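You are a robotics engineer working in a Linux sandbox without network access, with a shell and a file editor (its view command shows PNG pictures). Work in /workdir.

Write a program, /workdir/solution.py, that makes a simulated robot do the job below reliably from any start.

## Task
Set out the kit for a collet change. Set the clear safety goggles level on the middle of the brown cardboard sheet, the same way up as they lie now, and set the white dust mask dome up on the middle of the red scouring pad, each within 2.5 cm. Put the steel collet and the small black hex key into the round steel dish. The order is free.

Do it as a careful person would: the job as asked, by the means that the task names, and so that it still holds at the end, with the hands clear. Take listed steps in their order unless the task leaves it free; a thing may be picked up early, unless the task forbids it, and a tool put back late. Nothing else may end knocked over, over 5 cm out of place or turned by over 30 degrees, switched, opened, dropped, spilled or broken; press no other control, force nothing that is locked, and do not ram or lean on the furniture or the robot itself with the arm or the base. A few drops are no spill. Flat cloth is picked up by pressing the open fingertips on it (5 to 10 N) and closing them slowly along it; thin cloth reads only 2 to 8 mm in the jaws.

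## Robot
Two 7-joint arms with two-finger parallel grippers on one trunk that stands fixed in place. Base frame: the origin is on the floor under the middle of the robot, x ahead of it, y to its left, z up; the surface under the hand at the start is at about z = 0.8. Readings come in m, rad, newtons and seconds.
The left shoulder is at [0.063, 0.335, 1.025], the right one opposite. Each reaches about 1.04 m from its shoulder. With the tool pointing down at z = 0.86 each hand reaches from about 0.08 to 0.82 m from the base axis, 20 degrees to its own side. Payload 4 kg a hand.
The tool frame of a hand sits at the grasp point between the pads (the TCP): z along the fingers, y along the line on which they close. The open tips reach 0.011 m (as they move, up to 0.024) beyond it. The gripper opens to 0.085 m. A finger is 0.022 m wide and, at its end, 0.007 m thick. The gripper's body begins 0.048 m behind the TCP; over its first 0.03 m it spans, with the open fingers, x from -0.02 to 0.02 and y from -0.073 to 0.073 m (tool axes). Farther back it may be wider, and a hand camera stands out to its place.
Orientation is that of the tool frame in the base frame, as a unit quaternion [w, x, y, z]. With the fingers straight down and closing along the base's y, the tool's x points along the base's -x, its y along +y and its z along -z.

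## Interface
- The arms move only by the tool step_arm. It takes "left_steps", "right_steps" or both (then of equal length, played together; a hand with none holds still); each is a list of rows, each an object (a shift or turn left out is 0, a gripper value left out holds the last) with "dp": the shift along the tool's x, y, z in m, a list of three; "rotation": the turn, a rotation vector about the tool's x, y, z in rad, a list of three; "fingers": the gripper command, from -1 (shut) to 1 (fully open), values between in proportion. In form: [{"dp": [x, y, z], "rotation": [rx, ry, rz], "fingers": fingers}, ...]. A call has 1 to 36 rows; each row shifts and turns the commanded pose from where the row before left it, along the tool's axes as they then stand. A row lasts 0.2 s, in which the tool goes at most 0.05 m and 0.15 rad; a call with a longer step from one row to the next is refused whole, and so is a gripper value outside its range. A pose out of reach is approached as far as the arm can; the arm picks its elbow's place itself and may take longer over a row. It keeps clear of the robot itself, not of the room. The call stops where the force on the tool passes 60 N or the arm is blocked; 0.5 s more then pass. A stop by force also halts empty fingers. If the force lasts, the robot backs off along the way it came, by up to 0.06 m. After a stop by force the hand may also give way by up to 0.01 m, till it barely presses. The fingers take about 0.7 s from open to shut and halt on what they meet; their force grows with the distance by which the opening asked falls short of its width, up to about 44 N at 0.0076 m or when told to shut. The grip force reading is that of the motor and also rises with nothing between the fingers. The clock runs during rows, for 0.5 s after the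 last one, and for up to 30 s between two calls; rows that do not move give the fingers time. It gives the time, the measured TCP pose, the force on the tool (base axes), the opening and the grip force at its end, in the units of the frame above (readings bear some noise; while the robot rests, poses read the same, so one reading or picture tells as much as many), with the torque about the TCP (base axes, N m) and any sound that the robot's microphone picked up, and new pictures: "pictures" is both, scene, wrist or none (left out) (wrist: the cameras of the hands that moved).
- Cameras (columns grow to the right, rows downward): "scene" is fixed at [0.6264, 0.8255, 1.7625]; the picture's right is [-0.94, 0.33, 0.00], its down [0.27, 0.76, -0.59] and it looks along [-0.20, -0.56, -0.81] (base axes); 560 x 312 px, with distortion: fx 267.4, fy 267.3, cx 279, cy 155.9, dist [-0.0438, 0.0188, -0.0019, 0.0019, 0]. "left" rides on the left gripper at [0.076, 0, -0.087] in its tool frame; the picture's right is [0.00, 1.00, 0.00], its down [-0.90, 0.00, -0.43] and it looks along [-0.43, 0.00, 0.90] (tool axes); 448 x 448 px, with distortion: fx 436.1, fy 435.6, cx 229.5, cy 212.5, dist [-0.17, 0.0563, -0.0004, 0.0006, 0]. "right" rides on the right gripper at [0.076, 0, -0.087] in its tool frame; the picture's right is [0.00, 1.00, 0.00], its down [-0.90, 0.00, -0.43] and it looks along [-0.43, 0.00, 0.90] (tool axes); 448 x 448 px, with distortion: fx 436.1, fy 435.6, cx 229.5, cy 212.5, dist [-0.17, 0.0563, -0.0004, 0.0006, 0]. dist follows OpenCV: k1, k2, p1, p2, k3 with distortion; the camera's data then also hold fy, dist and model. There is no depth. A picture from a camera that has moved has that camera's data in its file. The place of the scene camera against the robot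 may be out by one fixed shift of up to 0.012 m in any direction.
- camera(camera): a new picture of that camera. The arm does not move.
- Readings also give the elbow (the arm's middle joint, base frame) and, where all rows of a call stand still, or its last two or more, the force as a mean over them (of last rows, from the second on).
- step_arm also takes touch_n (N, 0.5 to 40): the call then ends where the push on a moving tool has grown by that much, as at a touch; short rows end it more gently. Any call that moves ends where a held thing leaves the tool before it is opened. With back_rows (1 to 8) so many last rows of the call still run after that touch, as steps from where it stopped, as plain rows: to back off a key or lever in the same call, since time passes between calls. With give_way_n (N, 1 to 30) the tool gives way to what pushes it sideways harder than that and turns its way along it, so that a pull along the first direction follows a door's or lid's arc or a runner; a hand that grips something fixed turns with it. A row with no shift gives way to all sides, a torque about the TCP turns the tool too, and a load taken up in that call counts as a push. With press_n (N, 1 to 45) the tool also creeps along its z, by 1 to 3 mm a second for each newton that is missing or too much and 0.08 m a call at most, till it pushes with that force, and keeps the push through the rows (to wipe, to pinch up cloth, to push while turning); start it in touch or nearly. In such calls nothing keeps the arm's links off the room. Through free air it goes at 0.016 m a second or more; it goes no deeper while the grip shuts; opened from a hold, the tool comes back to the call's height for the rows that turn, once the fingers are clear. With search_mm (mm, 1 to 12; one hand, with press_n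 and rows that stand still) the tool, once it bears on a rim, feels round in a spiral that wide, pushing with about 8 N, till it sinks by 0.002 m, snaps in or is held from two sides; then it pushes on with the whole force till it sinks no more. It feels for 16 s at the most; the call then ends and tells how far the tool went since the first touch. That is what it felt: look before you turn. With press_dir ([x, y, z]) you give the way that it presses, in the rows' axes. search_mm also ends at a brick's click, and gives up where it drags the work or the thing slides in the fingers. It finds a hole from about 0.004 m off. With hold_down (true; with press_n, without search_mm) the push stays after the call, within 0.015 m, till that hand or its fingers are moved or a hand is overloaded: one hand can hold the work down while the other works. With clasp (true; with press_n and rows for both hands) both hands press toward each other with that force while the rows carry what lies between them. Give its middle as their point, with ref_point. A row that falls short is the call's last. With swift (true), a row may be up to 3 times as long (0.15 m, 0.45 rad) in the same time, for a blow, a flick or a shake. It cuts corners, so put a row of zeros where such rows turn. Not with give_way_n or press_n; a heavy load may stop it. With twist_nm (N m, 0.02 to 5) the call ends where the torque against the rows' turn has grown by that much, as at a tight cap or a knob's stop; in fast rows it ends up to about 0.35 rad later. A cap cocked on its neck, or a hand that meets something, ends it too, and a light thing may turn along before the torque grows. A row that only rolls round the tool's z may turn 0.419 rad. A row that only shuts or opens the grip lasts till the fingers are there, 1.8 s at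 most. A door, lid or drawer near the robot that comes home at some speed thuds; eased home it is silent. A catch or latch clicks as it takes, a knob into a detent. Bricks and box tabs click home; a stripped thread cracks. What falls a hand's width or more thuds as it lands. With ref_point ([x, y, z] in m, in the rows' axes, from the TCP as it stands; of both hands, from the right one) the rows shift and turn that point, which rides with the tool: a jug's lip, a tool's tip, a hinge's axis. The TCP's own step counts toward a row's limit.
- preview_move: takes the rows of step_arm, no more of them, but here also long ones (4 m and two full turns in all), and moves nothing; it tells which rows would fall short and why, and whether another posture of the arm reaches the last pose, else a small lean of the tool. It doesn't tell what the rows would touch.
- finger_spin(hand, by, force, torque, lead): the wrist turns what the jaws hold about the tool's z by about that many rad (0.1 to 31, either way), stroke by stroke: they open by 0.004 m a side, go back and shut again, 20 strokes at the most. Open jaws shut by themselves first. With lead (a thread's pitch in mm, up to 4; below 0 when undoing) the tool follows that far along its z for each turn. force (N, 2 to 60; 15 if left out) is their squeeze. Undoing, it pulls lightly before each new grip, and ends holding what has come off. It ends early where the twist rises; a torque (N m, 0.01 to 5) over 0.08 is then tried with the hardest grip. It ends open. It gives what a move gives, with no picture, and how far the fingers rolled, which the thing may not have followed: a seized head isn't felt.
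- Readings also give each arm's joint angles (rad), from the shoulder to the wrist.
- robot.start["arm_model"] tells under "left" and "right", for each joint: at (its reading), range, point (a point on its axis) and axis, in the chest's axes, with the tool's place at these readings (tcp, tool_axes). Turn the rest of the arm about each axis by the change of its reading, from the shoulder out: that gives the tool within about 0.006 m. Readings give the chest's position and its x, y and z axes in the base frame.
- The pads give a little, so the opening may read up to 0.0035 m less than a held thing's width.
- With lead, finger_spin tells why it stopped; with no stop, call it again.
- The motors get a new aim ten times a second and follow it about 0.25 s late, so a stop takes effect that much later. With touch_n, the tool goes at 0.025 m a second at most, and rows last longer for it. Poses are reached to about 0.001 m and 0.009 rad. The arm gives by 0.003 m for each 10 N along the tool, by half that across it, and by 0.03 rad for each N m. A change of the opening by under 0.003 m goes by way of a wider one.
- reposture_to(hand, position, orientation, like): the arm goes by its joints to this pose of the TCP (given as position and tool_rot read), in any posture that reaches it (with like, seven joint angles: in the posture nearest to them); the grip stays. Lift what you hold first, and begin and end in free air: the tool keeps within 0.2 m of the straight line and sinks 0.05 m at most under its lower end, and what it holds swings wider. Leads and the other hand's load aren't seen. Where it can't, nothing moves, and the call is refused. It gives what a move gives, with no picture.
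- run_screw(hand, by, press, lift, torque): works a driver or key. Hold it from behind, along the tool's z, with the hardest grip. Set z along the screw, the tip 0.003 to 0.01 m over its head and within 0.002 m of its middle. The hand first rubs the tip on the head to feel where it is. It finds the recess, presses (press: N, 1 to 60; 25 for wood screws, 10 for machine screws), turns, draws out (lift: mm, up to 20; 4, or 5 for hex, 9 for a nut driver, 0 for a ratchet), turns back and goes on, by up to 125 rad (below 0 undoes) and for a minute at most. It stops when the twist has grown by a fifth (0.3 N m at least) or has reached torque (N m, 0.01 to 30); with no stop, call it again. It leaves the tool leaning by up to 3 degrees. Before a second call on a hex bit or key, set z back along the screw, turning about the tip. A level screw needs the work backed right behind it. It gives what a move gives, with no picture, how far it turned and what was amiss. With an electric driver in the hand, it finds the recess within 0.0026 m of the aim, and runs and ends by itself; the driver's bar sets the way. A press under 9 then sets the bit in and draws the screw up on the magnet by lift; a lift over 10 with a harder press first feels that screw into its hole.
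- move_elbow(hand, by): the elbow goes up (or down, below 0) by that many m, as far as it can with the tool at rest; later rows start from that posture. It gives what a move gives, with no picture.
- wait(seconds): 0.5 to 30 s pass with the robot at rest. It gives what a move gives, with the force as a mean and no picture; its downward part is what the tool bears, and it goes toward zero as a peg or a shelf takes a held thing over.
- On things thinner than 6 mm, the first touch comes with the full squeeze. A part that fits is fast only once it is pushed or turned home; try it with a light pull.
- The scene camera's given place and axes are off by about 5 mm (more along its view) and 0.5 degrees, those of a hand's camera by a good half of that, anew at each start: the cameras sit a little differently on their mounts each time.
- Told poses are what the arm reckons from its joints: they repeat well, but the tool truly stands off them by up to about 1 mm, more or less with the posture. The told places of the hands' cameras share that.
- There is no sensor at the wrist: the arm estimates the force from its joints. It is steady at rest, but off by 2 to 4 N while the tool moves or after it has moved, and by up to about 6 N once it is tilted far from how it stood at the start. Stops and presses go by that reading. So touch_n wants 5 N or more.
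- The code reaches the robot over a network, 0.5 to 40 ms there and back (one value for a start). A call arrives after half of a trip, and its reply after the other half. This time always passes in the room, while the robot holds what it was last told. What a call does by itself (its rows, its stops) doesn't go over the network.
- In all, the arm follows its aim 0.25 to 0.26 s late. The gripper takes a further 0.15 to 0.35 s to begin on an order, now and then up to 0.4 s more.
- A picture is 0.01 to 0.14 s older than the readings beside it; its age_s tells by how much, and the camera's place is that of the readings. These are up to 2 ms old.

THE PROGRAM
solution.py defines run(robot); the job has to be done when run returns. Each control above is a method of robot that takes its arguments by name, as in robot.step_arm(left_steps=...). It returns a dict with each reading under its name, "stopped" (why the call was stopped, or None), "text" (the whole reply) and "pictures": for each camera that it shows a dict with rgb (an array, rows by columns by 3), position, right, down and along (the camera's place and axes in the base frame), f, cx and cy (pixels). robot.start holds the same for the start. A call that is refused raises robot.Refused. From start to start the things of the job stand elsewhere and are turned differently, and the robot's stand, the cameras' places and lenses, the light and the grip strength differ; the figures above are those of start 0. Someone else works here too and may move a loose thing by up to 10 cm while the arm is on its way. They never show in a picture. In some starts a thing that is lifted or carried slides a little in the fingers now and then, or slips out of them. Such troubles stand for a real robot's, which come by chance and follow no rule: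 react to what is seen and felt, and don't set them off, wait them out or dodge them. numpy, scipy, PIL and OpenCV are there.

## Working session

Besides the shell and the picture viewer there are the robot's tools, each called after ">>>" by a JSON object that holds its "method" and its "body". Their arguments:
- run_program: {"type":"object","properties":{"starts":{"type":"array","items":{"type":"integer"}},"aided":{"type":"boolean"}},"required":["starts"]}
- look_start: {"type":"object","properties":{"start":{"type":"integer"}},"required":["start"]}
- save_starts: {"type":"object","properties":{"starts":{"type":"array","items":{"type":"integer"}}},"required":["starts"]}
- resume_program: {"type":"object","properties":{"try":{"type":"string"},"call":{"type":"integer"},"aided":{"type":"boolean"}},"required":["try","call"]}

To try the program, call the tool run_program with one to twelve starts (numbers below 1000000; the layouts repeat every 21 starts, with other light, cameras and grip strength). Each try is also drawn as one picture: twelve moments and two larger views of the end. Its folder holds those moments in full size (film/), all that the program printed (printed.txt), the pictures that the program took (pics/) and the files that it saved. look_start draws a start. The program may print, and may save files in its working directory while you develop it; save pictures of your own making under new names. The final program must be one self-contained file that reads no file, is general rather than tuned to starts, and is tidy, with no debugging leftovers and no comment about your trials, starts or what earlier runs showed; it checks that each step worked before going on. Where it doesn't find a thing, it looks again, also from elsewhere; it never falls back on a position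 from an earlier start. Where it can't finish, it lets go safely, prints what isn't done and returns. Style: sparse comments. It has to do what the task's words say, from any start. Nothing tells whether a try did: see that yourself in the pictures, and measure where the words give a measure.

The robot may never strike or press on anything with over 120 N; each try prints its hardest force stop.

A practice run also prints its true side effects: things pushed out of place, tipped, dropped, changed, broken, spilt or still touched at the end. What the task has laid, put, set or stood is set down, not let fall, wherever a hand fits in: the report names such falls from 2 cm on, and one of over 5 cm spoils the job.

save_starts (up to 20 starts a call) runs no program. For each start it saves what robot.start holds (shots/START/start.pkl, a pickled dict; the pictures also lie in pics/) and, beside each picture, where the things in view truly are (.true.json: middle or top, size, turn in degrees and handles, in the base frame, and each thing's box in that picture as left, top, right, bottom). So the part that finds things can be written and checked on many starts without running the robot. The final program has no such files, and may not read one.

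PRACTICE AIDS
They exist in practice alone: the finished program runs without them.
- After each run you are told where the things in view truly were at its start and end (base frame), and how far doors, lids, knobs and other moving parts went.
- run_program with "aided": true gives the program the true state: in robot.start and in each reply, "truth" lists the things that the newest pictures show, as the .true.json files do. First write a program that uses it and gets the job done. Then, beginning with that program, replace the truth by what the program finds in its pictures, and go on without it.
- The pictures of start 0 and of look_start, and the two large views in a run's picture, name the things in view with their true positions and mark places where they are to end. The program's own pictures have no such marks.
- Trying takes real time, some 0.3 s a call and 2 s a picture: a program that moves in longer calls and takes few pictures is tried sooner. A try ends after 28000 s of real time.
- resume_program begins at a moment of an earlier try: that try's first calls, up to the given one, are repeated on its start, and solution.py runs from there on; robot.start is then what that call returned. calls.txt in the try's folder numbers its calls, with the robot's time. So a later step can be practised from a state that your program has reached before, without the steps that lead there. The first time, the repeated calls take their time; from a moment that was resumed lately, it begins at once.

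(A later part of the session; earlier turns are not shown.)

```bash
    patch = Patch(area, 0.002)
    green, blue = (cv2.GaussianBlur(patch.colour(views, name, 0.05)[0], (0, 0), 3) for name in ("green", "blue"))
    score, place = patch.peak(np.sqrt(green * np.roll(blue, 50, 1)))
    return score, Pose(place + [0.004, 0, 0])


def find_dish(views, area):
    patch = Patch(area, 0.001)
    score, place = best(patch.peak(edge_score(view, patch, DISH_EDGES)) for view in views)
    return score, Pose(place)


def find_mask(views, area, level=0.0):
    patch = Patch((area[0] - 0.04, area[1] + 0.04), 0.001)
    disc = np.linalg.norm(patch.offsets(0.042), axis=-1) < 0.042
    results = []
    for view in views:
        light, seen = view.sample(view.light, patch.at(level + 0.043))
        white = np.clip((light - np.percentile(view.light[view.free > 0], 35)) / 0.4, 0, 1) * seen
        dome = correlate(white, disc / disc.sum()) / np.maximum(correlate(seen, disc / disc.sum()), 0.8)
        results.append(patch.peak(edge_score(view, patch, VALVE_EDGES, level) * dome ** 2))
    score, place = best(results)
    return score, Pose(above(place, level))


def find_collet(views, area, level=0.0):
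    patch = Patch((area[0] - 0.015, area[1] + 0.015), 0.001)
    score, place = best(patch.peak(edge_score(view, patch, COLLET_EDGES, level)) for view in views)
    return score, Pose(above(place, level))


def find_slab(views, area, name, covered=None):
    """A coloured rectangle; cells near the place and radius in `covered` don't count against it."""
    length, width, height = SLABS[name]
    reach = np.hypot(length, width) / 2 + 0.015
    patch = Patch((area[0] - reach, area[1] + reach), 0.003)
    share, seen = patch.colour(views, "red" if name == "pad" else "brown", height)
    bare = seen * (1 - share)
    if covered is not None:
        bare *= np.linalg.norm(patch.grid[..., :2] - covered[0][:2], axis=-1) > covered[1]
    results = []
    for yaw in range(0, 180, 2):
        beyond = (np.abs(Pose((0, 0, 0), yaw).local(patch.offsets(reach))) - [length / 2, width / 2, 1]).max(-1)
        inside = np.clip(0.5 - beyond / patch.step, 0, 1)
        border = (beyond < 0.012) * (1 - inside)
        score = correlate(share - bare, inside / inside.sum()) - correlate(share, border / border.sum())
        results.append((*patch.peak(cv2.GaussianBlur(score, (0, 0), 0.7)), yaw))
    score, place, yaw = best(results)
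    return score, Pose(place, yaw)


def find_goggles(views, area, level=0.0):
    """The goggles by their blue strap."""
    curve = strap_curve()
    nearest = cKDTree(curve[:, :2])
    patch = Patch((area[0] - 0.085, area[1] + 0.085), 0.002)
    fine = Patch((area[0] - 0.085, area[1] + 0.085), 0.0007)
    strap = fine.grid[fine.colour(views, "blue", level + curve[0, 2])[0] > 0.3]
    if len(strap) < 100:
        return 0.0, None
    near = np.exp(-(cKDTree(strap).query(patch.grid, distance_upper_bound=0.02)[0] / 0.005) ** 2)
    results = []
    for yaw in range(0, 360, 5):
        local = Pose((0, 0, 0), yaw).local(patch.offsets(0.085))[..., :2]
        line = nearest.query(local, distance_upper_bound=0.002)[0] < 0.0015
        results.append((*patch.peak(correlate(near, line / line.sum())), yaw))
    score, place, yaw = best(results)

    def misses(x, points):
        return nearest.query(Pose(above(x, 0), 1000 * x[2]).local(points)[:, :2])[0]

    start = [place[0], place[1], yaw / 1000]
    strap = strap[misses(start, strap) < 0.012]
    if len(strap) < 100:
        return 0.0, None
    x = least_squares(misses, start, args=(strap,), diff_step=None, x_scale=0.001).x
    return score, Pose(above(x, level), 1000 * x[2])


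def thin_dark(view, place):
    metre = view.focal[0] / np.linalg.norm(above(place, 0) - view.eye)
    disc = cv2.getStructuringElement(cv2.MORPH_ELLIPSE, (2 * int(0.005 * metre) + 3,) * 2)
    depth = cv2.morphologyEx(view.light, cv2.MORPH_BLACKHAT, disc)
    return cv2.GaussianBlur(np.clip((depth - 0.12) / 0.3, 0, 1), (0, 0), 0.001 * metre) * view.free


def along_lines(view, image, starts, directions, distances):
    values, seen = view.sample(image, starts[:, None] + directions[:, None] * np.array(distances)[:, None])
    return (values * seen).mean(1)


def key_score(view, dark, bends, yaws, roll):
    """How well flat keys fit; roll 0 and 180 put the short arm right and left, 90 lets it hang out of sight."""
    long, short = heading(yaws), heading(yaws + roll - 90)
    score = along_lines(view, dark, bends, long, [0.003, 0.012, 0.022, 0.032, 0.042, 0.06, 0.07, 0.08, 0.09, 0.0975])
    score -= 0.5 * along_lines(view, dark, bends, long, [-0.012, -0.0045, 0.1025, 0.11])
    if roll == 90:
        return score + 0.15
    return score + 0.4 * along_lines(view, dark, bends, short, [0.008, 0.013, 0.018, 0.023])


def find_key(views, area, level=0.0):
    patch = Patch((area[0] - 0.02, area[1] + 0.02), 0.002)
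    results = [(0.0, None)]
    for view in views:
        dark = thin_dark(view, view.eye + 0.35 * (view.eye[2] - BENCH))
        values, seen = view.sample(dark, patch.at(level + 0.002))
        spots = patch.at(level + 0.002)[values * seen > 0.5]
        if not len(spots):
            continue
        spots = spots[::1 + len(spots) // 2500]
        bends, yaws = np.repeat(spots, 180, 0), np.tile(np.arange(0.0, 360, 2), len(spots))
        likely = np.argsort(along_lines(view, dark, bends, heading(yaws), [0.02, 0.04, 0.07, 0.092]))[-6000:]
        for roll in (0, 180, 90):
            some = likely[np.abs(wrap(yaws[likely])) < 75] if roll == 90 else likely
            if not len(some):
                continue
            i = some[np.argmax(key_score(view, dark, bends[some], yaws[some], roll))]
            ticks = np.linspace(-0.003, 0.003, 13)
            trials = lattice(ticks, ticks, [0], np.linspace(-2.5, 2.5, 11)) + [*bends[i], yaws[i]]
            scores = key_score(view, dark, trials[:, :3], trials[:, 3], roll)
            *bend, yaw = trials[np.argmax(scores)]
            results.append((scores.max() / 1.4, Pose(bend, yaw, 0, roll)))
    return best(results)


def find_leaning_key(view, dish):
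    """The key with its bend on the dish's floor and its long arm on the rim."""
    ticks = np.arange(-0.038, 0.039, 0.002)
    trials = lattice(ticks, ticks, [DISH_FLOOR[1] + 0.002], np.arange(0.0, 360, 2))
    trials = trials[np.hypot(trials[:, 0], trials[:, 1]) < DISH_FLOOR[0]]
    bends, level = trials[:, :3], heading(trials[:, 3])
    ahead = (bends * level).sum(1)
    run = np.sqrt(DISH_RIM[0] ** 2 - (bends[:, :2] ** 2).sum(1) + ahead ** 2) - ahead
    slope = np.arctan2(DISH_RIM[1] - DISH_FLOOR[1], run)[:, None]
    long = level * np.cos(slope) + UP * np.sin(slope)
    dark = thin_dark(view, dish.at)
    scores = along_lines(view, dark, dish.at + bends, long, [0.005, 0.02, 0.03, 0.04, 0.06, 0.07, 0.08, 0.09, 0.097])
    scores -= 0.2 * along_lines(view, dark, dish.at + bends, long, [-0.006, 0.104]) + (run < 0.055)
    i = np.argmax(scores)
    roll = 0 if np.cross(level[i], bends[i])[2] > 0 else 180
    return scores[i], Pose(dish.at + bends[i], trials[i, 3], np.degrees(slope[i, 0]), roll)


E
cat > p2_motion.py <<'E'
# ---------------------------------------------------------------- clearance

# Boxes from the place below the green button: console, buttons, switches, emergency stop, guard post, guard, machine.
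FIXTURES = [((0.008, -0.292, -0.2), (0.1, 0.038, 0.197)),
            ((-0.008, -0.115, 0.035), (0.02, 0.015, 0.065)),
            ((-0.025, -0.265, 0.037), (0.02, -0.152, 0.068)),
            ((-0.031, -0.236, 0.114), (0.02, -0.194, 0.156)),
            ((-0.012, 0.23, -0.2), (0.04, 0.272, 0.155)),
            ((0.03, 0.12, -0.2), (0.3, 0.272, 0.155)),
            ((0.035, 0.27, -0.2), (0.3, 0.55, 0.1))]


def box_distance(points, low, high):
    beyond = np.maximum(low - points, points - high)
    return np.linalg.norm(np.maximum(beyond, 0), axis=-1) + np.minimum(beyond.max(-1), 0)


def segment_distance(points, a, b):
    span = np.subtract(b, a)
    t = np.clip((points - a) @ span / (span @ span), 0, 1)
    return np.linalg.norm(points - a - t[..., None] * span, axis=-1)


def distance_to(name, pose, points):
    local = pose.local(points)
    section = np.stack([np.hypot(local[..., 0], local[..., 1]), local[..., 2]], -1)
    if name == "console":
        return np.min([box_distance(local, *box) for box in FIXTURES], 0)
    if name in SLABS:
        length, width, height = SLABS[name]
        return box_distance(local, (-length / 2, -width / 2, -0.1), (length / 2, width / 2, height))
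    if name == "dish":
        return segment_distance(section, DISH_FLOOR, DISH_RIM) - 0.0015
    if name == "key":
        return np.minimum(*(segment_distance(local, (0, 0, 0), end)
                            for end in ((KEY_LONG, 0, 0), (0, -KEY_SHORT, 0)))) - 0.0025
    drums = {"collet": [(0.0145, 0.02), (0.0165, 0.042)], "mask": [(0.06, 0.035), (0.046, 0.056), (0.018, 0.063)],
             "goggles": [(0.088, 0.077)]}[name]
    return np.min([box_distance(section, (-1, -0.005), drum) for drum in drums], 0)


def room(things, points, snug=()):
    """The clearance of point sets as a share of the wanted margin: 1 is ample, 0 touches."""
    share = np.ones(points.shape[:-2])
    flat = points.reshape(-1, 3)
    low, high = flat.min(0), flat.max(0)
    for name, pose in things.items():
        if name == "console" or box_distance(pose.at, low, high) < 0.19:
            margin = 0.022 if name == "console" else 0.005 if name in snug else 0.012
            share = np.minimum(share, distance_to(name, pose, points).min(-1) / margin)
    return share


# ---------------------------------------------------------------- hands

class Setback(Exception):
    """A step didn't work; the job has to look again before it goes on."""


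class Hand:
    def __init__(self, robot, side):
        self.robot, self.side = robot, side
        self.sign = 1 if side == "left" else -1
        self.shoulder = np.array([0.063, 0.335 * self.sign, 1.025])
        self.pose = Pose((0, 0, 0))
        self.read(robot.start)
        self.load = np.empty((0, 3))
        self.pictures = [robot.start["pictures"][side]]
        self.shift, self.cast = np.zeros(3), np.zeros(3)

    def read(self, reply):
        w, *xyz = reply[f"{self.side}_tool_rot"]
        pose = Pose.of(reply[f"{self.side}_position"], Rotation.from_quat([*xyz, w]).as_matrix() @ TOOL)
        self.pose = pose.with_yaw(self.pose.yaw + wrap(pose.yaw - self.pose.yaw))
        self.opening = reply[f"{self.side}_grip_width"]
        self.squeeze = reply[f"{self.side}_grasp_force"]

    def winding(self, pose):
        """Degrees that the wrist is turned from its stop, which lies where the camera faces away from the shoulder."""
        return self.sign * (pose.yaw - bearing(pose.at - self.shoulder))

    def unwound(self, pose):
        return pose.with_yaw(pose.yaw - self.sign * 360 * np.floor((self.winding(pose) + 28) / 360))

    def strain(self, pose):
        winding = self.winding(pose)
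        stretch = np.linalg.norm(pose.world((0, 0, 0.31)) - self.shoulder)
        return (max(0, 10 - winding, winding - 300) / 300 + abs(pose.yaw - self.pose.yaw) / 2500
                + 10 * max(0, stretch - 0.7))

    def body(self):
        return np.vstack([hand_points(round(self.opening, 3)), self.load])

    def rows(self, path):
        rows = []
        for a, b in zip([self.pose] + path, path):
            swing = Rotation.from_matrix(a.axes.T @ b.axes).as_rotvec()
            rows.append({"dp": (TOOL @ a.local(b.at)).tolist(), "rotation": (TOOL @ swing).tolist()})
        return rows

    def send(self, rows, **options):
        reply = self.robot.step_arm(**{f"{self.side}_steps": rows}, **options)
        self.read(reply)
        return reply["stopped"]

    def path(self, goals, step, degrees):
        return [pose for a, b in zip([self.pose, *goals], goals) for pose in a.steps_to(b, step, degrees)]

    def reaches(self, *goals):
        rows = self.rows(self.path(goals, 0.15, 40))
        return "fall short" not in self.robot.preview_move(**{f"{self.side}_steps": rows})["text"]

    def move(self, *goals, step=0.045):
        path = self.path(goals, step, 8.3)
        for start in range(0, len(path), 36):
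            stopped = self.send(self.rows(path)[start:start + 36])
            if stopped:
                raise Setback(f"the {self.side} hand {stopped}")
        if np.linalg.norm(self.pose.at - goals[-1].at) > 0.008 or np.abs(self.pose.angles - goals[-1].angles).max() > 4:
            raise Setback(f"the {self.side} hand fell short")

    def feel(self, goal):
        """Go slowly to the goal or to the first touch; gives the distance that was left."""
        self.send(self.rows(self.path([goal], 0.004, 3))[:36], touch_n=6)
        return np.linalg.norm(self.pose.at - goal.at)

    def grip(self, opening):
        self.send([{"fingers": float(np.clip(2 * opening / OPEN - 1, -1, 1))}])

    def look(self):
        picture = self.robot.camera(camera=self.side)["pictures"][self.side]
        if len(self.pictures) < 5 and self.opening > OPEN - 0.0005:
            self.pictures.append(picture)
            self.cast = colour_cast(self.pictures)
            self.shift = mounting_error(picture, self.pose, np.mean([View(p).light for p in self.pictures], 0))
        view = View(picture, self.pose.axes @ self.shift, self.cast)
        for part in finger_parts(self.opening) + [self.load] * bool(len(self.load)):
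            view.hide(self.pose.world(part))
        return view


E
cat > p3_job.py <<'E'
# ---------------------------------------------------------------- grasps and places

TARGETS = {"mask": "pad", "key": "dish", "collet": "dish", "goggles": "sheet"}

# Openings: to approach, to grip, least and most that mean a hold, to let go.
JAWS = {"mask": (0.05, 0.024, 0.025, 0.036, 0.05),
        "key": (0.022, 0.0, 0.0015, 0.007, 0.013),
        "collet": (0.052, 0.0, 0.024, 0.036, 0.039),
        "goggles": (0.075, 0.0, 0.036, 0.053, 0.07)}


def grasps(name, thing):
    if name == "mask":
        return [Pose(thing.at + 0.0805 * UP, yaw) for yaw in range(0, 360, 15)] + [
            Pose(thing.at + 0.0605 * UP, yaw, lean).slid(0.0235 * UP) for yaw, lean in product(range(0, 360, 15), [15])]
    if name == "goggles":
        return [Pose(thing.world((-0.057, 0, 0.06)), thing.yaw + side) for side in (90, -90)]
    if name == "key":
        return [Pose(thing.world((0.055, 0, 0)), thing.yaw + side, lean).slid(0.0225 * UP)
                for side, lean in product((0, 180), (0, 12, -12))]
    return [Pose(thing.at + 0.034 * UP, yaw, lean).slid(0.013 * UP)
            for yaw, lean in product(range(0, 360, 15), (0, 10, 20, 28))]


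def key_rests(dish, roll):
    """The key is longer than the dish is wide: its bend goes on the floor, its long arm on the rim."""
    rests = []
    for yaw, twist in product(range(0, 360, 10), (0, -12, 12, -24, 24) if roll != 90 else (-30, -15, 15, 30)):
        sideways, drop = KEY_SHORT * heading(roll + twist)[:2]
        height = DISH_FLOOR[1] + 0.0025 + max(drop, 0)
        bend = Pose(dish.at, yaw).world((-0.032, sideways / 2, height))
        rests.append(Pose(bend, yaw, np.degrees(np.arctan2(DISH_RIM[1] + 0.005 - height, 0.08)), roll + twist))
    return rests


def spots_in(dish):
    spots = lattice(*[np.arange(-0.021, 0.022, 0.003)] * 2, [DISH_FLOOR[1]])
    return dish.at + spots[np.hypot(spots[:, 0], spots[:, 1]) < 0.022]


# ---------------------------------------------------------------- the job

LEAST_SCORE = {"console": 0.15, "dish": 0.6, "mask": 0.5, "collet": 0.66, "key": 0.55, "goggles": 0.6,
               "pad": 0.5, "sheet": 0.5, "brush": 0.4}
VIEW_DISTANCE = {"mask": 0.24, "key": 0.23, "collet": 0.22, "goggles": 0.3, "dish": 0.27, "pad": 0.32, "sheet": 0.43}


class Job:
    def __init__(self, robot):
        self.robot = robot
        self.left, self.right = Hand(robot, "left"), Hand(robot, "right")
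        self.things = {}
        self.surveys = 0

    def others(self, *names):
        return {name: pose for name, pose in self.things.items() if name not in names}

    def bench(self, area=(-np.inf, np.inf)):
        button = self.things["console"].at[:2]
        return np.maximum(area[0], button + [-0.31, -0.32]), np.minimum(area[1], button + [-0.015, 1.15])

    def level(self, place):
        for name in ("pad", "sheet"):
            if name in self.things and distance_to(name, self.things[name], above(place, 0)) < 0:
                return SLABS[name][2]
        return DISH_FLOOR[1] if self.in_dish(place) else 0.0

    def in_dish(self, place):
        return "dish" in self.things and apart(place, self.things["dish"].at) < 0.034

    def travel(self, hand, goal, ignore=()):
        """Go straight to the goal, rising over whatever is in the way."""
        self.make_way(hand, goal)
        step = 0.02 if len(hand.load) else 0.035
        path = [hand.pose] + hand.pose.steps_to(goal, step, 8)
        lifts = np.r_[np.arange(0, 0.08, 0.005), np.arange(0.08, 0.26, 0.02)]
        things, body = self.others(*ignore), hand.body()
        rooms = np.array([room(things, pose.world(body) + lifts[:, None, None] * UP) for pose in path])
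        enough = np.clip(min(rooms[0, 0], rooms[-1, 0]) - 0.05, 0.3, 0.9)
        needs = [lifts[min(np.flatnonzero(row < enough).max(initial=-1) + 1, len(lifts) - 1)] for row in rooms]
        index = np.arange(len(path))
        rises = (needs - step * np.maximum(np.abs(index[:, None] - index) - 1, 0)).max(1)
        hand.move(*(pose.moved(rise * UP) for pose, rise in zip(path, rises)), goal, step=1.4 * step)

    def make_way(self, hand, goal):
        other = self.left if hand is self.right else self.right
        if other.sign * (other.pose.at[1] - goal.at[1]) < 0.33:
            y = other.sign * max(0.35, other.sign * goal.at[1] + 0.38)
            self.travel(other, self.overhead(other, (0.42, y, 1.1)))

    def overhead(self, hand, place, lean=0, swing=0):
        pose = Pose(place, 0, lean)
        return pose.with_yaw(hand.sign * (max(0, -5 - hand.winding(pose)) + swing))

    def detect(self, name, views, area):
        """Look for a thing in the views, and note where it is if it is there."""
        if name in SLABS:
            guest = self.things.get({"pad": "mask", "sheet": "goggles"}.get(name))
            covered = guest and (guest.at, 0.075 if name == "pad" else 0.11)
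            score, pose = find_slab(views, area, name, covered)
            score *= 2.5 if name == "pad" and guest and apart(guest.at, pose.at) < 0.08 else 1
        elif name in ("console", "dish"):
            score, pose = (find_console if name == "console" else find_dish)(views, area)
        else:
            finder = {"mask": find_mask, "key": find_key, "collet": find_collet, "goggles": find_goggles}[name]
            score, pose = finder(views, area)
            if pose and self.level(middle(name, pose)):
                score, pose = finder(views, around(middle(name, pose), 0.04), self.level(middle(name, pose)))
        if score < LEAST_SCORE[name]:
            return False
        self.things[name] = pose
        return True

    def locate_console(self):
        for x, y in ((0.42, -0.33), (0.38, -0.22), (0.38, -0.45), (0.52, -0.33)):
            goal = self.overhead(self.right, (x, y, 1.12))
            self.make_way(self.right, goal)
            self.right.move(goal)
            if self.detect("console", [self.right.look()], (np.array([0.4, -0.7]), np.array([0.9, 0.0]))):
                return
        raise Setback("the console isn't in sight")

    def survey(self):
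        """Look over the whole bench, each time from other places."""
        ahead, aside, height, swing = ((-0.25, 0, 0.32, 0), (-0.2, 0.07, 0.27, 15), (-0.19, -0.04, 0.3, 70))[self.surveys % 3]
        self.surveys += 1
        views = []
        for hand, y in ((self.right, -0.15), (self.left, 0.42), (self.left, 0.66), (self.left, 0.88),
                        (self.right, 0.02), (self.right, 0.2)):
            place = self.things["console"].at + [ahead, y + aside, height]
            self.travel(hand, self.overhead(hand, place, -5, swing))
            views.append(hand.look())
        for name in ("dish", "mask", "goggles", "pad", "sheet", "brush", "collet", "key"):
            if not self.detect(name, views, self.bench()):
                self.things.pop(name, None)

    def choose(self, hand, options, failure):
        """The cheapest of the (cost, poses) options that the arm can follow."""
        for cost, poses in sorted(options, key=lambda option: option[0])[:12]:
            if cost < 1 and hand.reaches(*poses):
                return poses
        raise Setback(failure)

    def look_at(self, hand, place, distance, yaw=None, slant=19):
        options = []
        for turn, lean, farther in product(range(0, 360, 15), (0, 8, 16), (0, 0.05, 0.1)):
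            sight = Pose((0, 0, 0), (yaw or 0) + turn, lean)
            eye = place + (distance + farther) * sight.world((-np.sin(np.radians(slant)), 0, np.cos(np.radians(slant))))
            pose = hand.unwound(sight.moved(eye).slid(-EYE))
            cost = 1 - room(self.things, pose.world(hand.body())) + hand.strain(pose) + lean / 200 + farther
            options.append((cost + (abs(wrap(turn)) / 1000 if yaw is not None else 0), [pose]))
        self.travel(hand, self.choose(hand, options, "no free place to look from")[0])
        return hand.look()

    def inspect(self, hand, name, yaw=None):
        """Look closely at a thing, following it if it has been moved."""
        for attempt in range(4):
            place = middle(name, self.things[name])
            view = self.look_at(hand, place, VIEW_DISTANCE[name], yaw, 15 if len(hand.load) else 19)
            if self.detect(name, [view], self.bench(around(place, 0.13))):
                if apart(place, middle(name, self.things[name])) < 0.025:
                    return view
            elif not self.detect(name, [self.look_at(hand, place, 0.42, slant=24)], self.bench(around(place, 0.16))):
                break
        del self.things[name]
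        raise Setback(f"the {name} isn't where it was")

    def settings(self, hand, name, hold, thing):
        """(cost, poses) options for setting down a thing that sits in the hand as `hold`."""
        target = self.things[TARGETS[name]]
        body = np.vstack([hand_points(JAWS[name][4]), hold.world(SHAPES[name])])
        if name == "key":
            rests, shifts = key_rests(target, thing.roll), np.zeros((1, 3))
        elif name == "collet":
            rests = [Pose((0, 0, 0), thing.yaw + turn) for turn in range(0, 360, 15)]
            shifts = spots_in(target)
            if "key" in self.things:
                gaps = distance_to("key", self.things["key"], shifts[:, None] + SHAPES["collet"]).min(1)
                gaps *= distance_to("key", self.things["key"], shifts + 0.02 * UP) > 0.012
                shifts = shifts[np.argsort(np.linalg.norm(shifts - target.at, axis=1) - 5 * np.minimum(gaps, 0.004))[:14]]
            else:
                shifts = shifts[::9]
        else:
            rests = [Pose(above(target.at, SLABS[TARGETS[name]][2]), thing.yaw + turn) for turn in range(0, 360, 15)]
            shifts = np.zeros((1, 3))
        clear = 0.052 if TARGETS[name] == "dish" else 0.016
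        things = self.others(name, "pad", "sheet")
        options = []
        for rest in rests:
            pose = rest @ hold.inverse()
            swept = np.vstack([pose.world(body) + rise * UP for rise in np.linspace(0, clear, 4)])
            rooms = room(things, swept + shifts[:, None], snug=("dish", "key", "collet"))
            pose = hand.unwound(pose.moved(shifts[np.argmax(rooms)]))
            twist = abs(np.sin(np.radians(rest.roll))) / 4
            options.append((0.7 * (1 - rooms.max()) + hand.strain(pose) + twist, [pose.moved(clear * UP), pose]))
        return options

    def plan_grasp(self, hand, name):
        thing = self.things[name]
        body, things = hand_points(JAWS[name][0]), self.others(name, "pad", "sheet")
        options, setting_costs = [], {}
        for grasp in grasps(name, thing):
            grasp = hand.unwound(grasp)
            kind = (grasp.lean, round(wrap(grasp.yaw - thing.yaw)) if name in ("key", "goggles") else 0)
            if kind not in setting_costs:
                setting_costs[kind] = min(cost for cost, _ in self.settings(hand, name, grasp.inverse() @ thing, thing))
            start = grasp.slid((0.045 if name == "goggles" else 0.03) * UP)
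            swept = np.vstack([pose.world(body) for pose in (grasp, start, grasp.moved(0.03 * UP))])
            cost = 0.7 * (1 - room(things, swept)) + hand.strain(grasp) + abs(grasp.lean) / (400 if name == "collet" else 80)
            options.append((cost + 0.5 * setting_costs[kind] + 0.2 * (name == "key" and kind[1] != 0), [start, grasp]))
        return self.choose(hand, options, f"no room to grasp the {name}")

    def holds(self, hand, name):
        return JAWS[name][2] < hand.opening < JAWS[name][3]

    def pick(self, hand, name):
        self.inspect(hand, name, self.plan_grasp(hand, name)[1].yaw)
        start, grasp = self.plan_grasp(hand, name)
        hand.grip(JAWS[name][0])
        self.travel(hand, start)
        if name == "key":
            if hand.feel(grasp.moved(-0.004 * UP)) > 0.009:
                raise Setback("the fingers met something over the key")
            hand.move(hand.pose.moved(0.0006 * UP))
        elif hand.feel(grasp) > 0.004:
            raise Setback(f"the fingers met something over the {name}")
        hand.grip(JAWS[name][1])
        if not self.holds(hand, name):
            raise Setback(f"the fingers missed the {name}")
        thing = self.things.pop(name)
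        hold = hand.pose.inverse() @ thing
        hand.load = hold.world(SHAPES[name])
        self.carried = (name, hold, thing)
        hand.move(hand.pose.moved(0.018 * UP), step=0.007)
        return hold, thing

    def place(self, hand, name, hold, thing):
        target = TARGETS[name]
        if target == "dish":
            over, _ = self.choose(hand, self.settings(hand, name, hold, thing), f"no room to set down the {name}")
            self.inspect(hand, target, over.yaw)
        over, down = self.choose(hand, self.settings(hand, name, hold, thing), f"no room to set down the {name}")
        self.travel(hand, over)
        hand.look()
        if not self.holds(hand, name):
            raise Setback(f"the {name} slipped out")
        if hand.feel(down.moved((0 if name == "key" else -0.002) * UP)) > 0.015:
            raise Setback(f"the {name} met something above the {target}")
        self.release(hand)

    def release(self, hand):
        name, hold, _ = self.carried
        self.things[name], self.carried = hand.pose @ hold, None
        hand.load = np.empty((0, 3))
        hand.grip(JAWS[name][4])
        hand.move(hand.pose.slid(0.055 * UP), step=0.012)
        hand.grip(OPEN)

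    def is_done(self, hand, name):
        target = TARGETS[name]
        view = self.inspect(hand, target)
        centre = self.things[target].at
        if name == "key":
            score, pose = find_leaning_key(view, self.things["dish"])
            if score > 0.55:
                self.things["key"] = pose
            return score > 0.55
        if not self.detect(name, [view], self.bench(around(centre, 0.1))):
            return False
        place = middle(name, self.things[name])
        return self.in_dish(place) if target == "dish" else apart(place, centre) < 0.013

    def recover(self, hand):
        if self.carried:
            name, hold, thing = self.carried
            if self.holds(hand, name):
                back = hand.unwound(thing @ hold.inverse())
                self.travel(hand, back.moved(0.02 * UP))
                hand.feel(back)
            self.release(hand)
        elif hand.opening < OPEN - 0.002:
            hand.grip(hand.opening + 0.012)
            hand.move(hand.pose.slid(0.05 * UP), step=0.012)
            hand.grip(OPEN)

    def run(self):
        self.carried = None
        self.locate_console()
        self.survey()
        for name in TARGETS:
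            hand = self.left if name == "goggles" else self.right
            for attempt in range(4):
                try:
                    if name not in self.things or TARGETS[name] not in self.things:
                        self.survey()
                    if name not in self.things or TARGETS[name] not in self.things:
                        continue
                    self.inspect(hand, TARGETS[name])
                    self.place(hand, name, *self.pick(hand, name))
                    if self.is_done(hand, name):
                        print(name, "done")
                        break
                except Setback as setback:
                    print(f"{name}: {setback}")
                    self.recover(hand)
        for hand in (self.left, self.right):
            self.travel(hand, self.overhead(hand, (0.42, 0.33 * hand.sign, 1.1)))


def run(robot):
    Job(robot).run()
E
cat > harness.py <<'E'


# ================= practice harness
import pickle as _pk, time as _tm, traceback as _tb, inspect as _in
_N={'mask':'dust mask','key':'four millimetre hex key','collet':'steel collet','goggles':'safety goggles','dish':'weighing dish','pad':'scouring pad','sheet':'cardboard sheet','brush':'nail brush','console':'green start button'}
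_LOG=[]; _T={}; _S=[]; _print=print
def _log(*a): _LOG.append(' '.join(str(x) for x in a))
def print(*a): _log('!!',*a); _print(f'[{_P.n}]',*[str(x)[:150] for x in a])
def _where(): return '>'.join(f.function for f in _in.stack(0)[::-1] if not f.function.startswith(('_','<')) and f.function not in('run','f','main','send','move'))[-48:]
class _P:
    n=0
    def __init__(s,r): s.r=r; s.start=r.start; s.Refused=r.Refused; s.last=r.start; s.note(r.start)
    def note(s,o):
        for t in o.get('truth') or []:
            old=_T.get(t['name']); _T[t['name']]=t
            if old and 'size' in t and t['name'] in _N.values() and (np.linalg.norm(np.subtract(old['centre'],t['centre']))>0.0025 or abs(old['tilt']-t['tilt'])>3):
                _log('      TRUE',t['name'],old['centre'],'->',t['centre'],'yaw',t['yaw'],'tilt',t['tilt'],t['foot_top_z'])
    def __getattr__(s,name):
        def f(**k):
            o=getattr(s.r,name)(**k); _P.n+=1
            if name=='preview_move':
                if 'short' in o['text']: _log(_P.n,'preview',o['text'][:120])
            elif name=='camera': s.pic=o['pictures'][k['camera']]; _log(_P.n,'pic#%d'%len(_S),_where())
            else:
                s.last=o; h=k.get('hand') or ('left' if 'left_steps' in k else 'right'); w,*v=o[h+'_tool_rot']
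                p=Pose.of(o[h+'_position'],Rotation.from_quat([*v,w]).as_matrix()@TOOL)
                _log(_P.n,'t%.0f'%o['clock'],h[0],_where(),len(k.get(h+'_steps',[])),p.at.round(4),p.angles.round(0),'w',o[h+'_grip_width'],o[h+'_grasp_force'],'F',o[h+'_ft_force'],'q3,7',o[h+'_joint angles'][2],o[h+'_joint angles'][6],(o['stopped'] or '')[:130],[l for l in o['text'].split('\n') if 'sound' in l or 'heard' in l] or '')
            s.note(o); return o
        return f
_look=Hand.look
def _l(s):
    v=_look(s); _S.append(dict(pic=s.robot.pic,side=s.side,pose=(s.pose.at,*s.pose.angles),opening=s.opening,load=s.load,shift=s.shift,cast=s.cast,truth=dict(_T),where=_where(),call=_P.n)); return v
Hand.look=_l
def _err(name,pose):
    t=_T.get(_N[name])
    if not t or pose is None: return ''
    c=np.array(t['centre']); p=middle(name,pose)
    if name=='key': p=pose.world((0.049,-0.0118,0))
    if name=='mask': c=c-0.0035*heading(t['yaw']+90)
    dy={'key':0,'goggles':90}.get(name)
    return 'ERR %s %s'%(((p-c)[:2]*1000).round(1),'' if dy is None else round(wrap(pose.yaw-t['yaw']-dy),1))
def _wrapf(fn,name):
    g=globals()[fn]
    def _f(*a,**k):
        r=g(*a,**k); n=name or a[2]
        _log('   ',fn,n,'%.2f'%r[0],r[1] and (r[1].at.round(3),r[1].angles.round(0)),_err(n,r[1])); return r
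    globals()[fn]=_f
for _fn in [k for k in globals() if k.startswith('find_')]: _wrapf(_fn,None if _fn=='find_slab' else _fn.split('_')[-1])
_ch=Job.choose
def _c(s,hand,options,*a):
    r=_ch(s,hand,options,*a); _log('    choose',a[0][-22:],'cost %.2f'%[o[0] for o in options if o[1] is r][0],r[-1].at.round(3),r[-1].angles.round(0)); return r
Job.choose=_c
_run=run
def run(robot):
    t=_tm.process_time(); p=_P(robot)
    try:
        if '_before' in globals(): _before(p)
        _run(p)
    except Exception: _log(_tb.format_exc()); _print(_tb.format_exc()[-900:])
    _print('cpu %.0f pics %d'%(_tm.process_time()-t,len(_S)))
    open('log.txt','w').write('\n'.join(_LOG).replace('array','')+'\n'); _pk.dump(_S,open('shots.pkl','wb'))
E
cat > build.sh <<'E'
#!/bin/bash
cd /workdir/dev; cat p0_head.py p1_vision.py p2_motion.py p3_job.py > clean.py; cat clean.py "$@" > ../solution.py; python3 -c "import clean" && python3 -m py_compile ../solution.py && wc -l clean.py
E
chmod +x build.sh; ./build.sh harness.py
cat > t2.py <<'E'
from clean import *
from geo import load,truth
import time
np.set_printoptions(precision=2,suppress=True,linewidth=200)
N={'mask':'dust mask','key':'four millimetre hex key','collet':'steel collet','goggles':'safety goggles','dish':'weighing dish','pad':'scouring pad','sheet':'cardboard sheet','brush':'nail brush','console':'green start button'}
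class R:
    def __init__(s,d): s.start=d
    def camera(s,camera): return s.start
    def preview_move(s,**k): return {'text':''}
for s in (0,3,16):
    j=Job(R(load(s))); T=truth(s); V=[j.left.look(),j.right.look()]
    j.detect('console',V,(np.array([0.4, -0.7]), np.array([0.9, 0.0])))
    for n in N:
        t=time.time(); ok=n=='console' or j.detect(n,V,j.bench())
        print(s,n,ok,ok and ((middle(n,j.things[n])-T[N[n]]['centre'])*1000,j.things[n].angles,T[N[n]].get('yaw')),round(time.time()-t,1))
    for n in TARGETS:
        if n in j.things and TARGETS[n] in j.things:
            t=time.time(); g=j.plan_grasp(j.right,n)[1]; print(n,g.at,g.angles,time.time()-t)
E
python3 t2.py
```

```text
879 clean.py
0 mask True (array([-4.54, -0.07, -2.  ]), array([0., 0., 0.]), -88.0) 0.4
0 key True (array([-0.91, 11.73,  0.  ]), array([3., 0., 0.]), 3.0) 0.3
0 collet False False 0.5
0 goggles True (array([-5.55, -1.68,  1.  ]), array([355.92,   0.  ,   0.  ]), -95.0) 1.5
0 dish True (array([ -3.75,   1.97, -20.  ]), array([0., 0., 0.]), -150.0) 0.3
0 pad True (array([-3.19, -0.18, -5.  ]), array([170.,   0.,   0.]), -10.0) 0.9
0 sheet False False 1.9
0 brush True (array([ -3.5 ,   4.53, -17.  ]), array([92.,  0.,  0.]), -90.0) 0.7
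0 console True (array([  1.66,   0.11, -50.  ]), array([0., 0., 0.]), None) 0.0
mask [ 0.44 -0.13  0.88] [0. 0. 0.] 0.16286635398864746
key [ 0.48 -0.22  0.82] [  3. -12.   0.] 2.4569149017333984
3 mask True (array([-0.4 , -2.45, -2.  ]), array([0., 0., 0.]), 77.0) 0.4
3 key True (array([-2.71, -1.05, 12.  ]), array([353.,   0., 180.]), -8.0) 0.3
3 collet False False 0.4
3 goggles True (array([-19.76,  -0.53,   1.  ]), array([172.22,   0.  ,   0.  ]), 94.0) 1.4
3 dish True (array([ -4.33,  -0.89, -20.  ]), array([0., 0., 0.]), -90.0) 0.3
3 pad True (array([-3.87,  0.29, -5.  ]), array([168.,   0.,   0.]), -12.0) 0.9
3 sheet False False 2.0
3 brush True (array([ -5.27,   7.05, -17.  ]), array([94.,  0.,  0.]), -90.0) 0.7
3 console True (array([  1.66,   4.05, -50.  ]), array([0., 0., 0.]), None) 0.0
mask [ 0.6  -0.18  0.88] [0. 0. 0.] 0.15032052993774414
key [ 0.44 -0.27  0.82] [-7.  0.  0.] 2.465707302093506
16 mask True (array([-0.48, -2.95, -2.  ]), array([0., 0., 0.]), -7.0) 0.4
16 key True (array([-11.16,   2.56,   0.  ]), array([84.,  0.,  0.]), 83.0) 0.3
16 collet True (array([1.07, 0.08, 0.  ]), array([0., 0., 0.]), -161.0) 0.5
16 goggles True (array([-5.03, -0.66,  1.  ]), array([-1.09,  0.  ,  0.  ]), -90.0) 1.4
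16 dish True (array([ -0.86,   0.81, -20.  ]), array([0., 0., 0.]), 129.0) 0.3
16 pad True (array([-3.82,  0.93, -5.  ]), array([90.,  0.,  0.]), -90.0) 0.8
16 sheet False False 1.8
16 brush True (array([ -1.12,   3.13, -17.  ]), array([92.,  0.,  0.]), -90.0) 0.6
16 console True (array([  4.11,   0.33, -50.  ]), array([0., 0., 0.]), None) 0.0
mask [ 0.56 -0.2   0.88] [0. 0. 0.] 0.13225269317626953
key [ 0.41 -0.28  0.82] [-276.    0.    0.] 2.4296650886535645
collet [ 0.63 -0.44  0.85] [-15.  20.   0.] 2.5707144737243652
```

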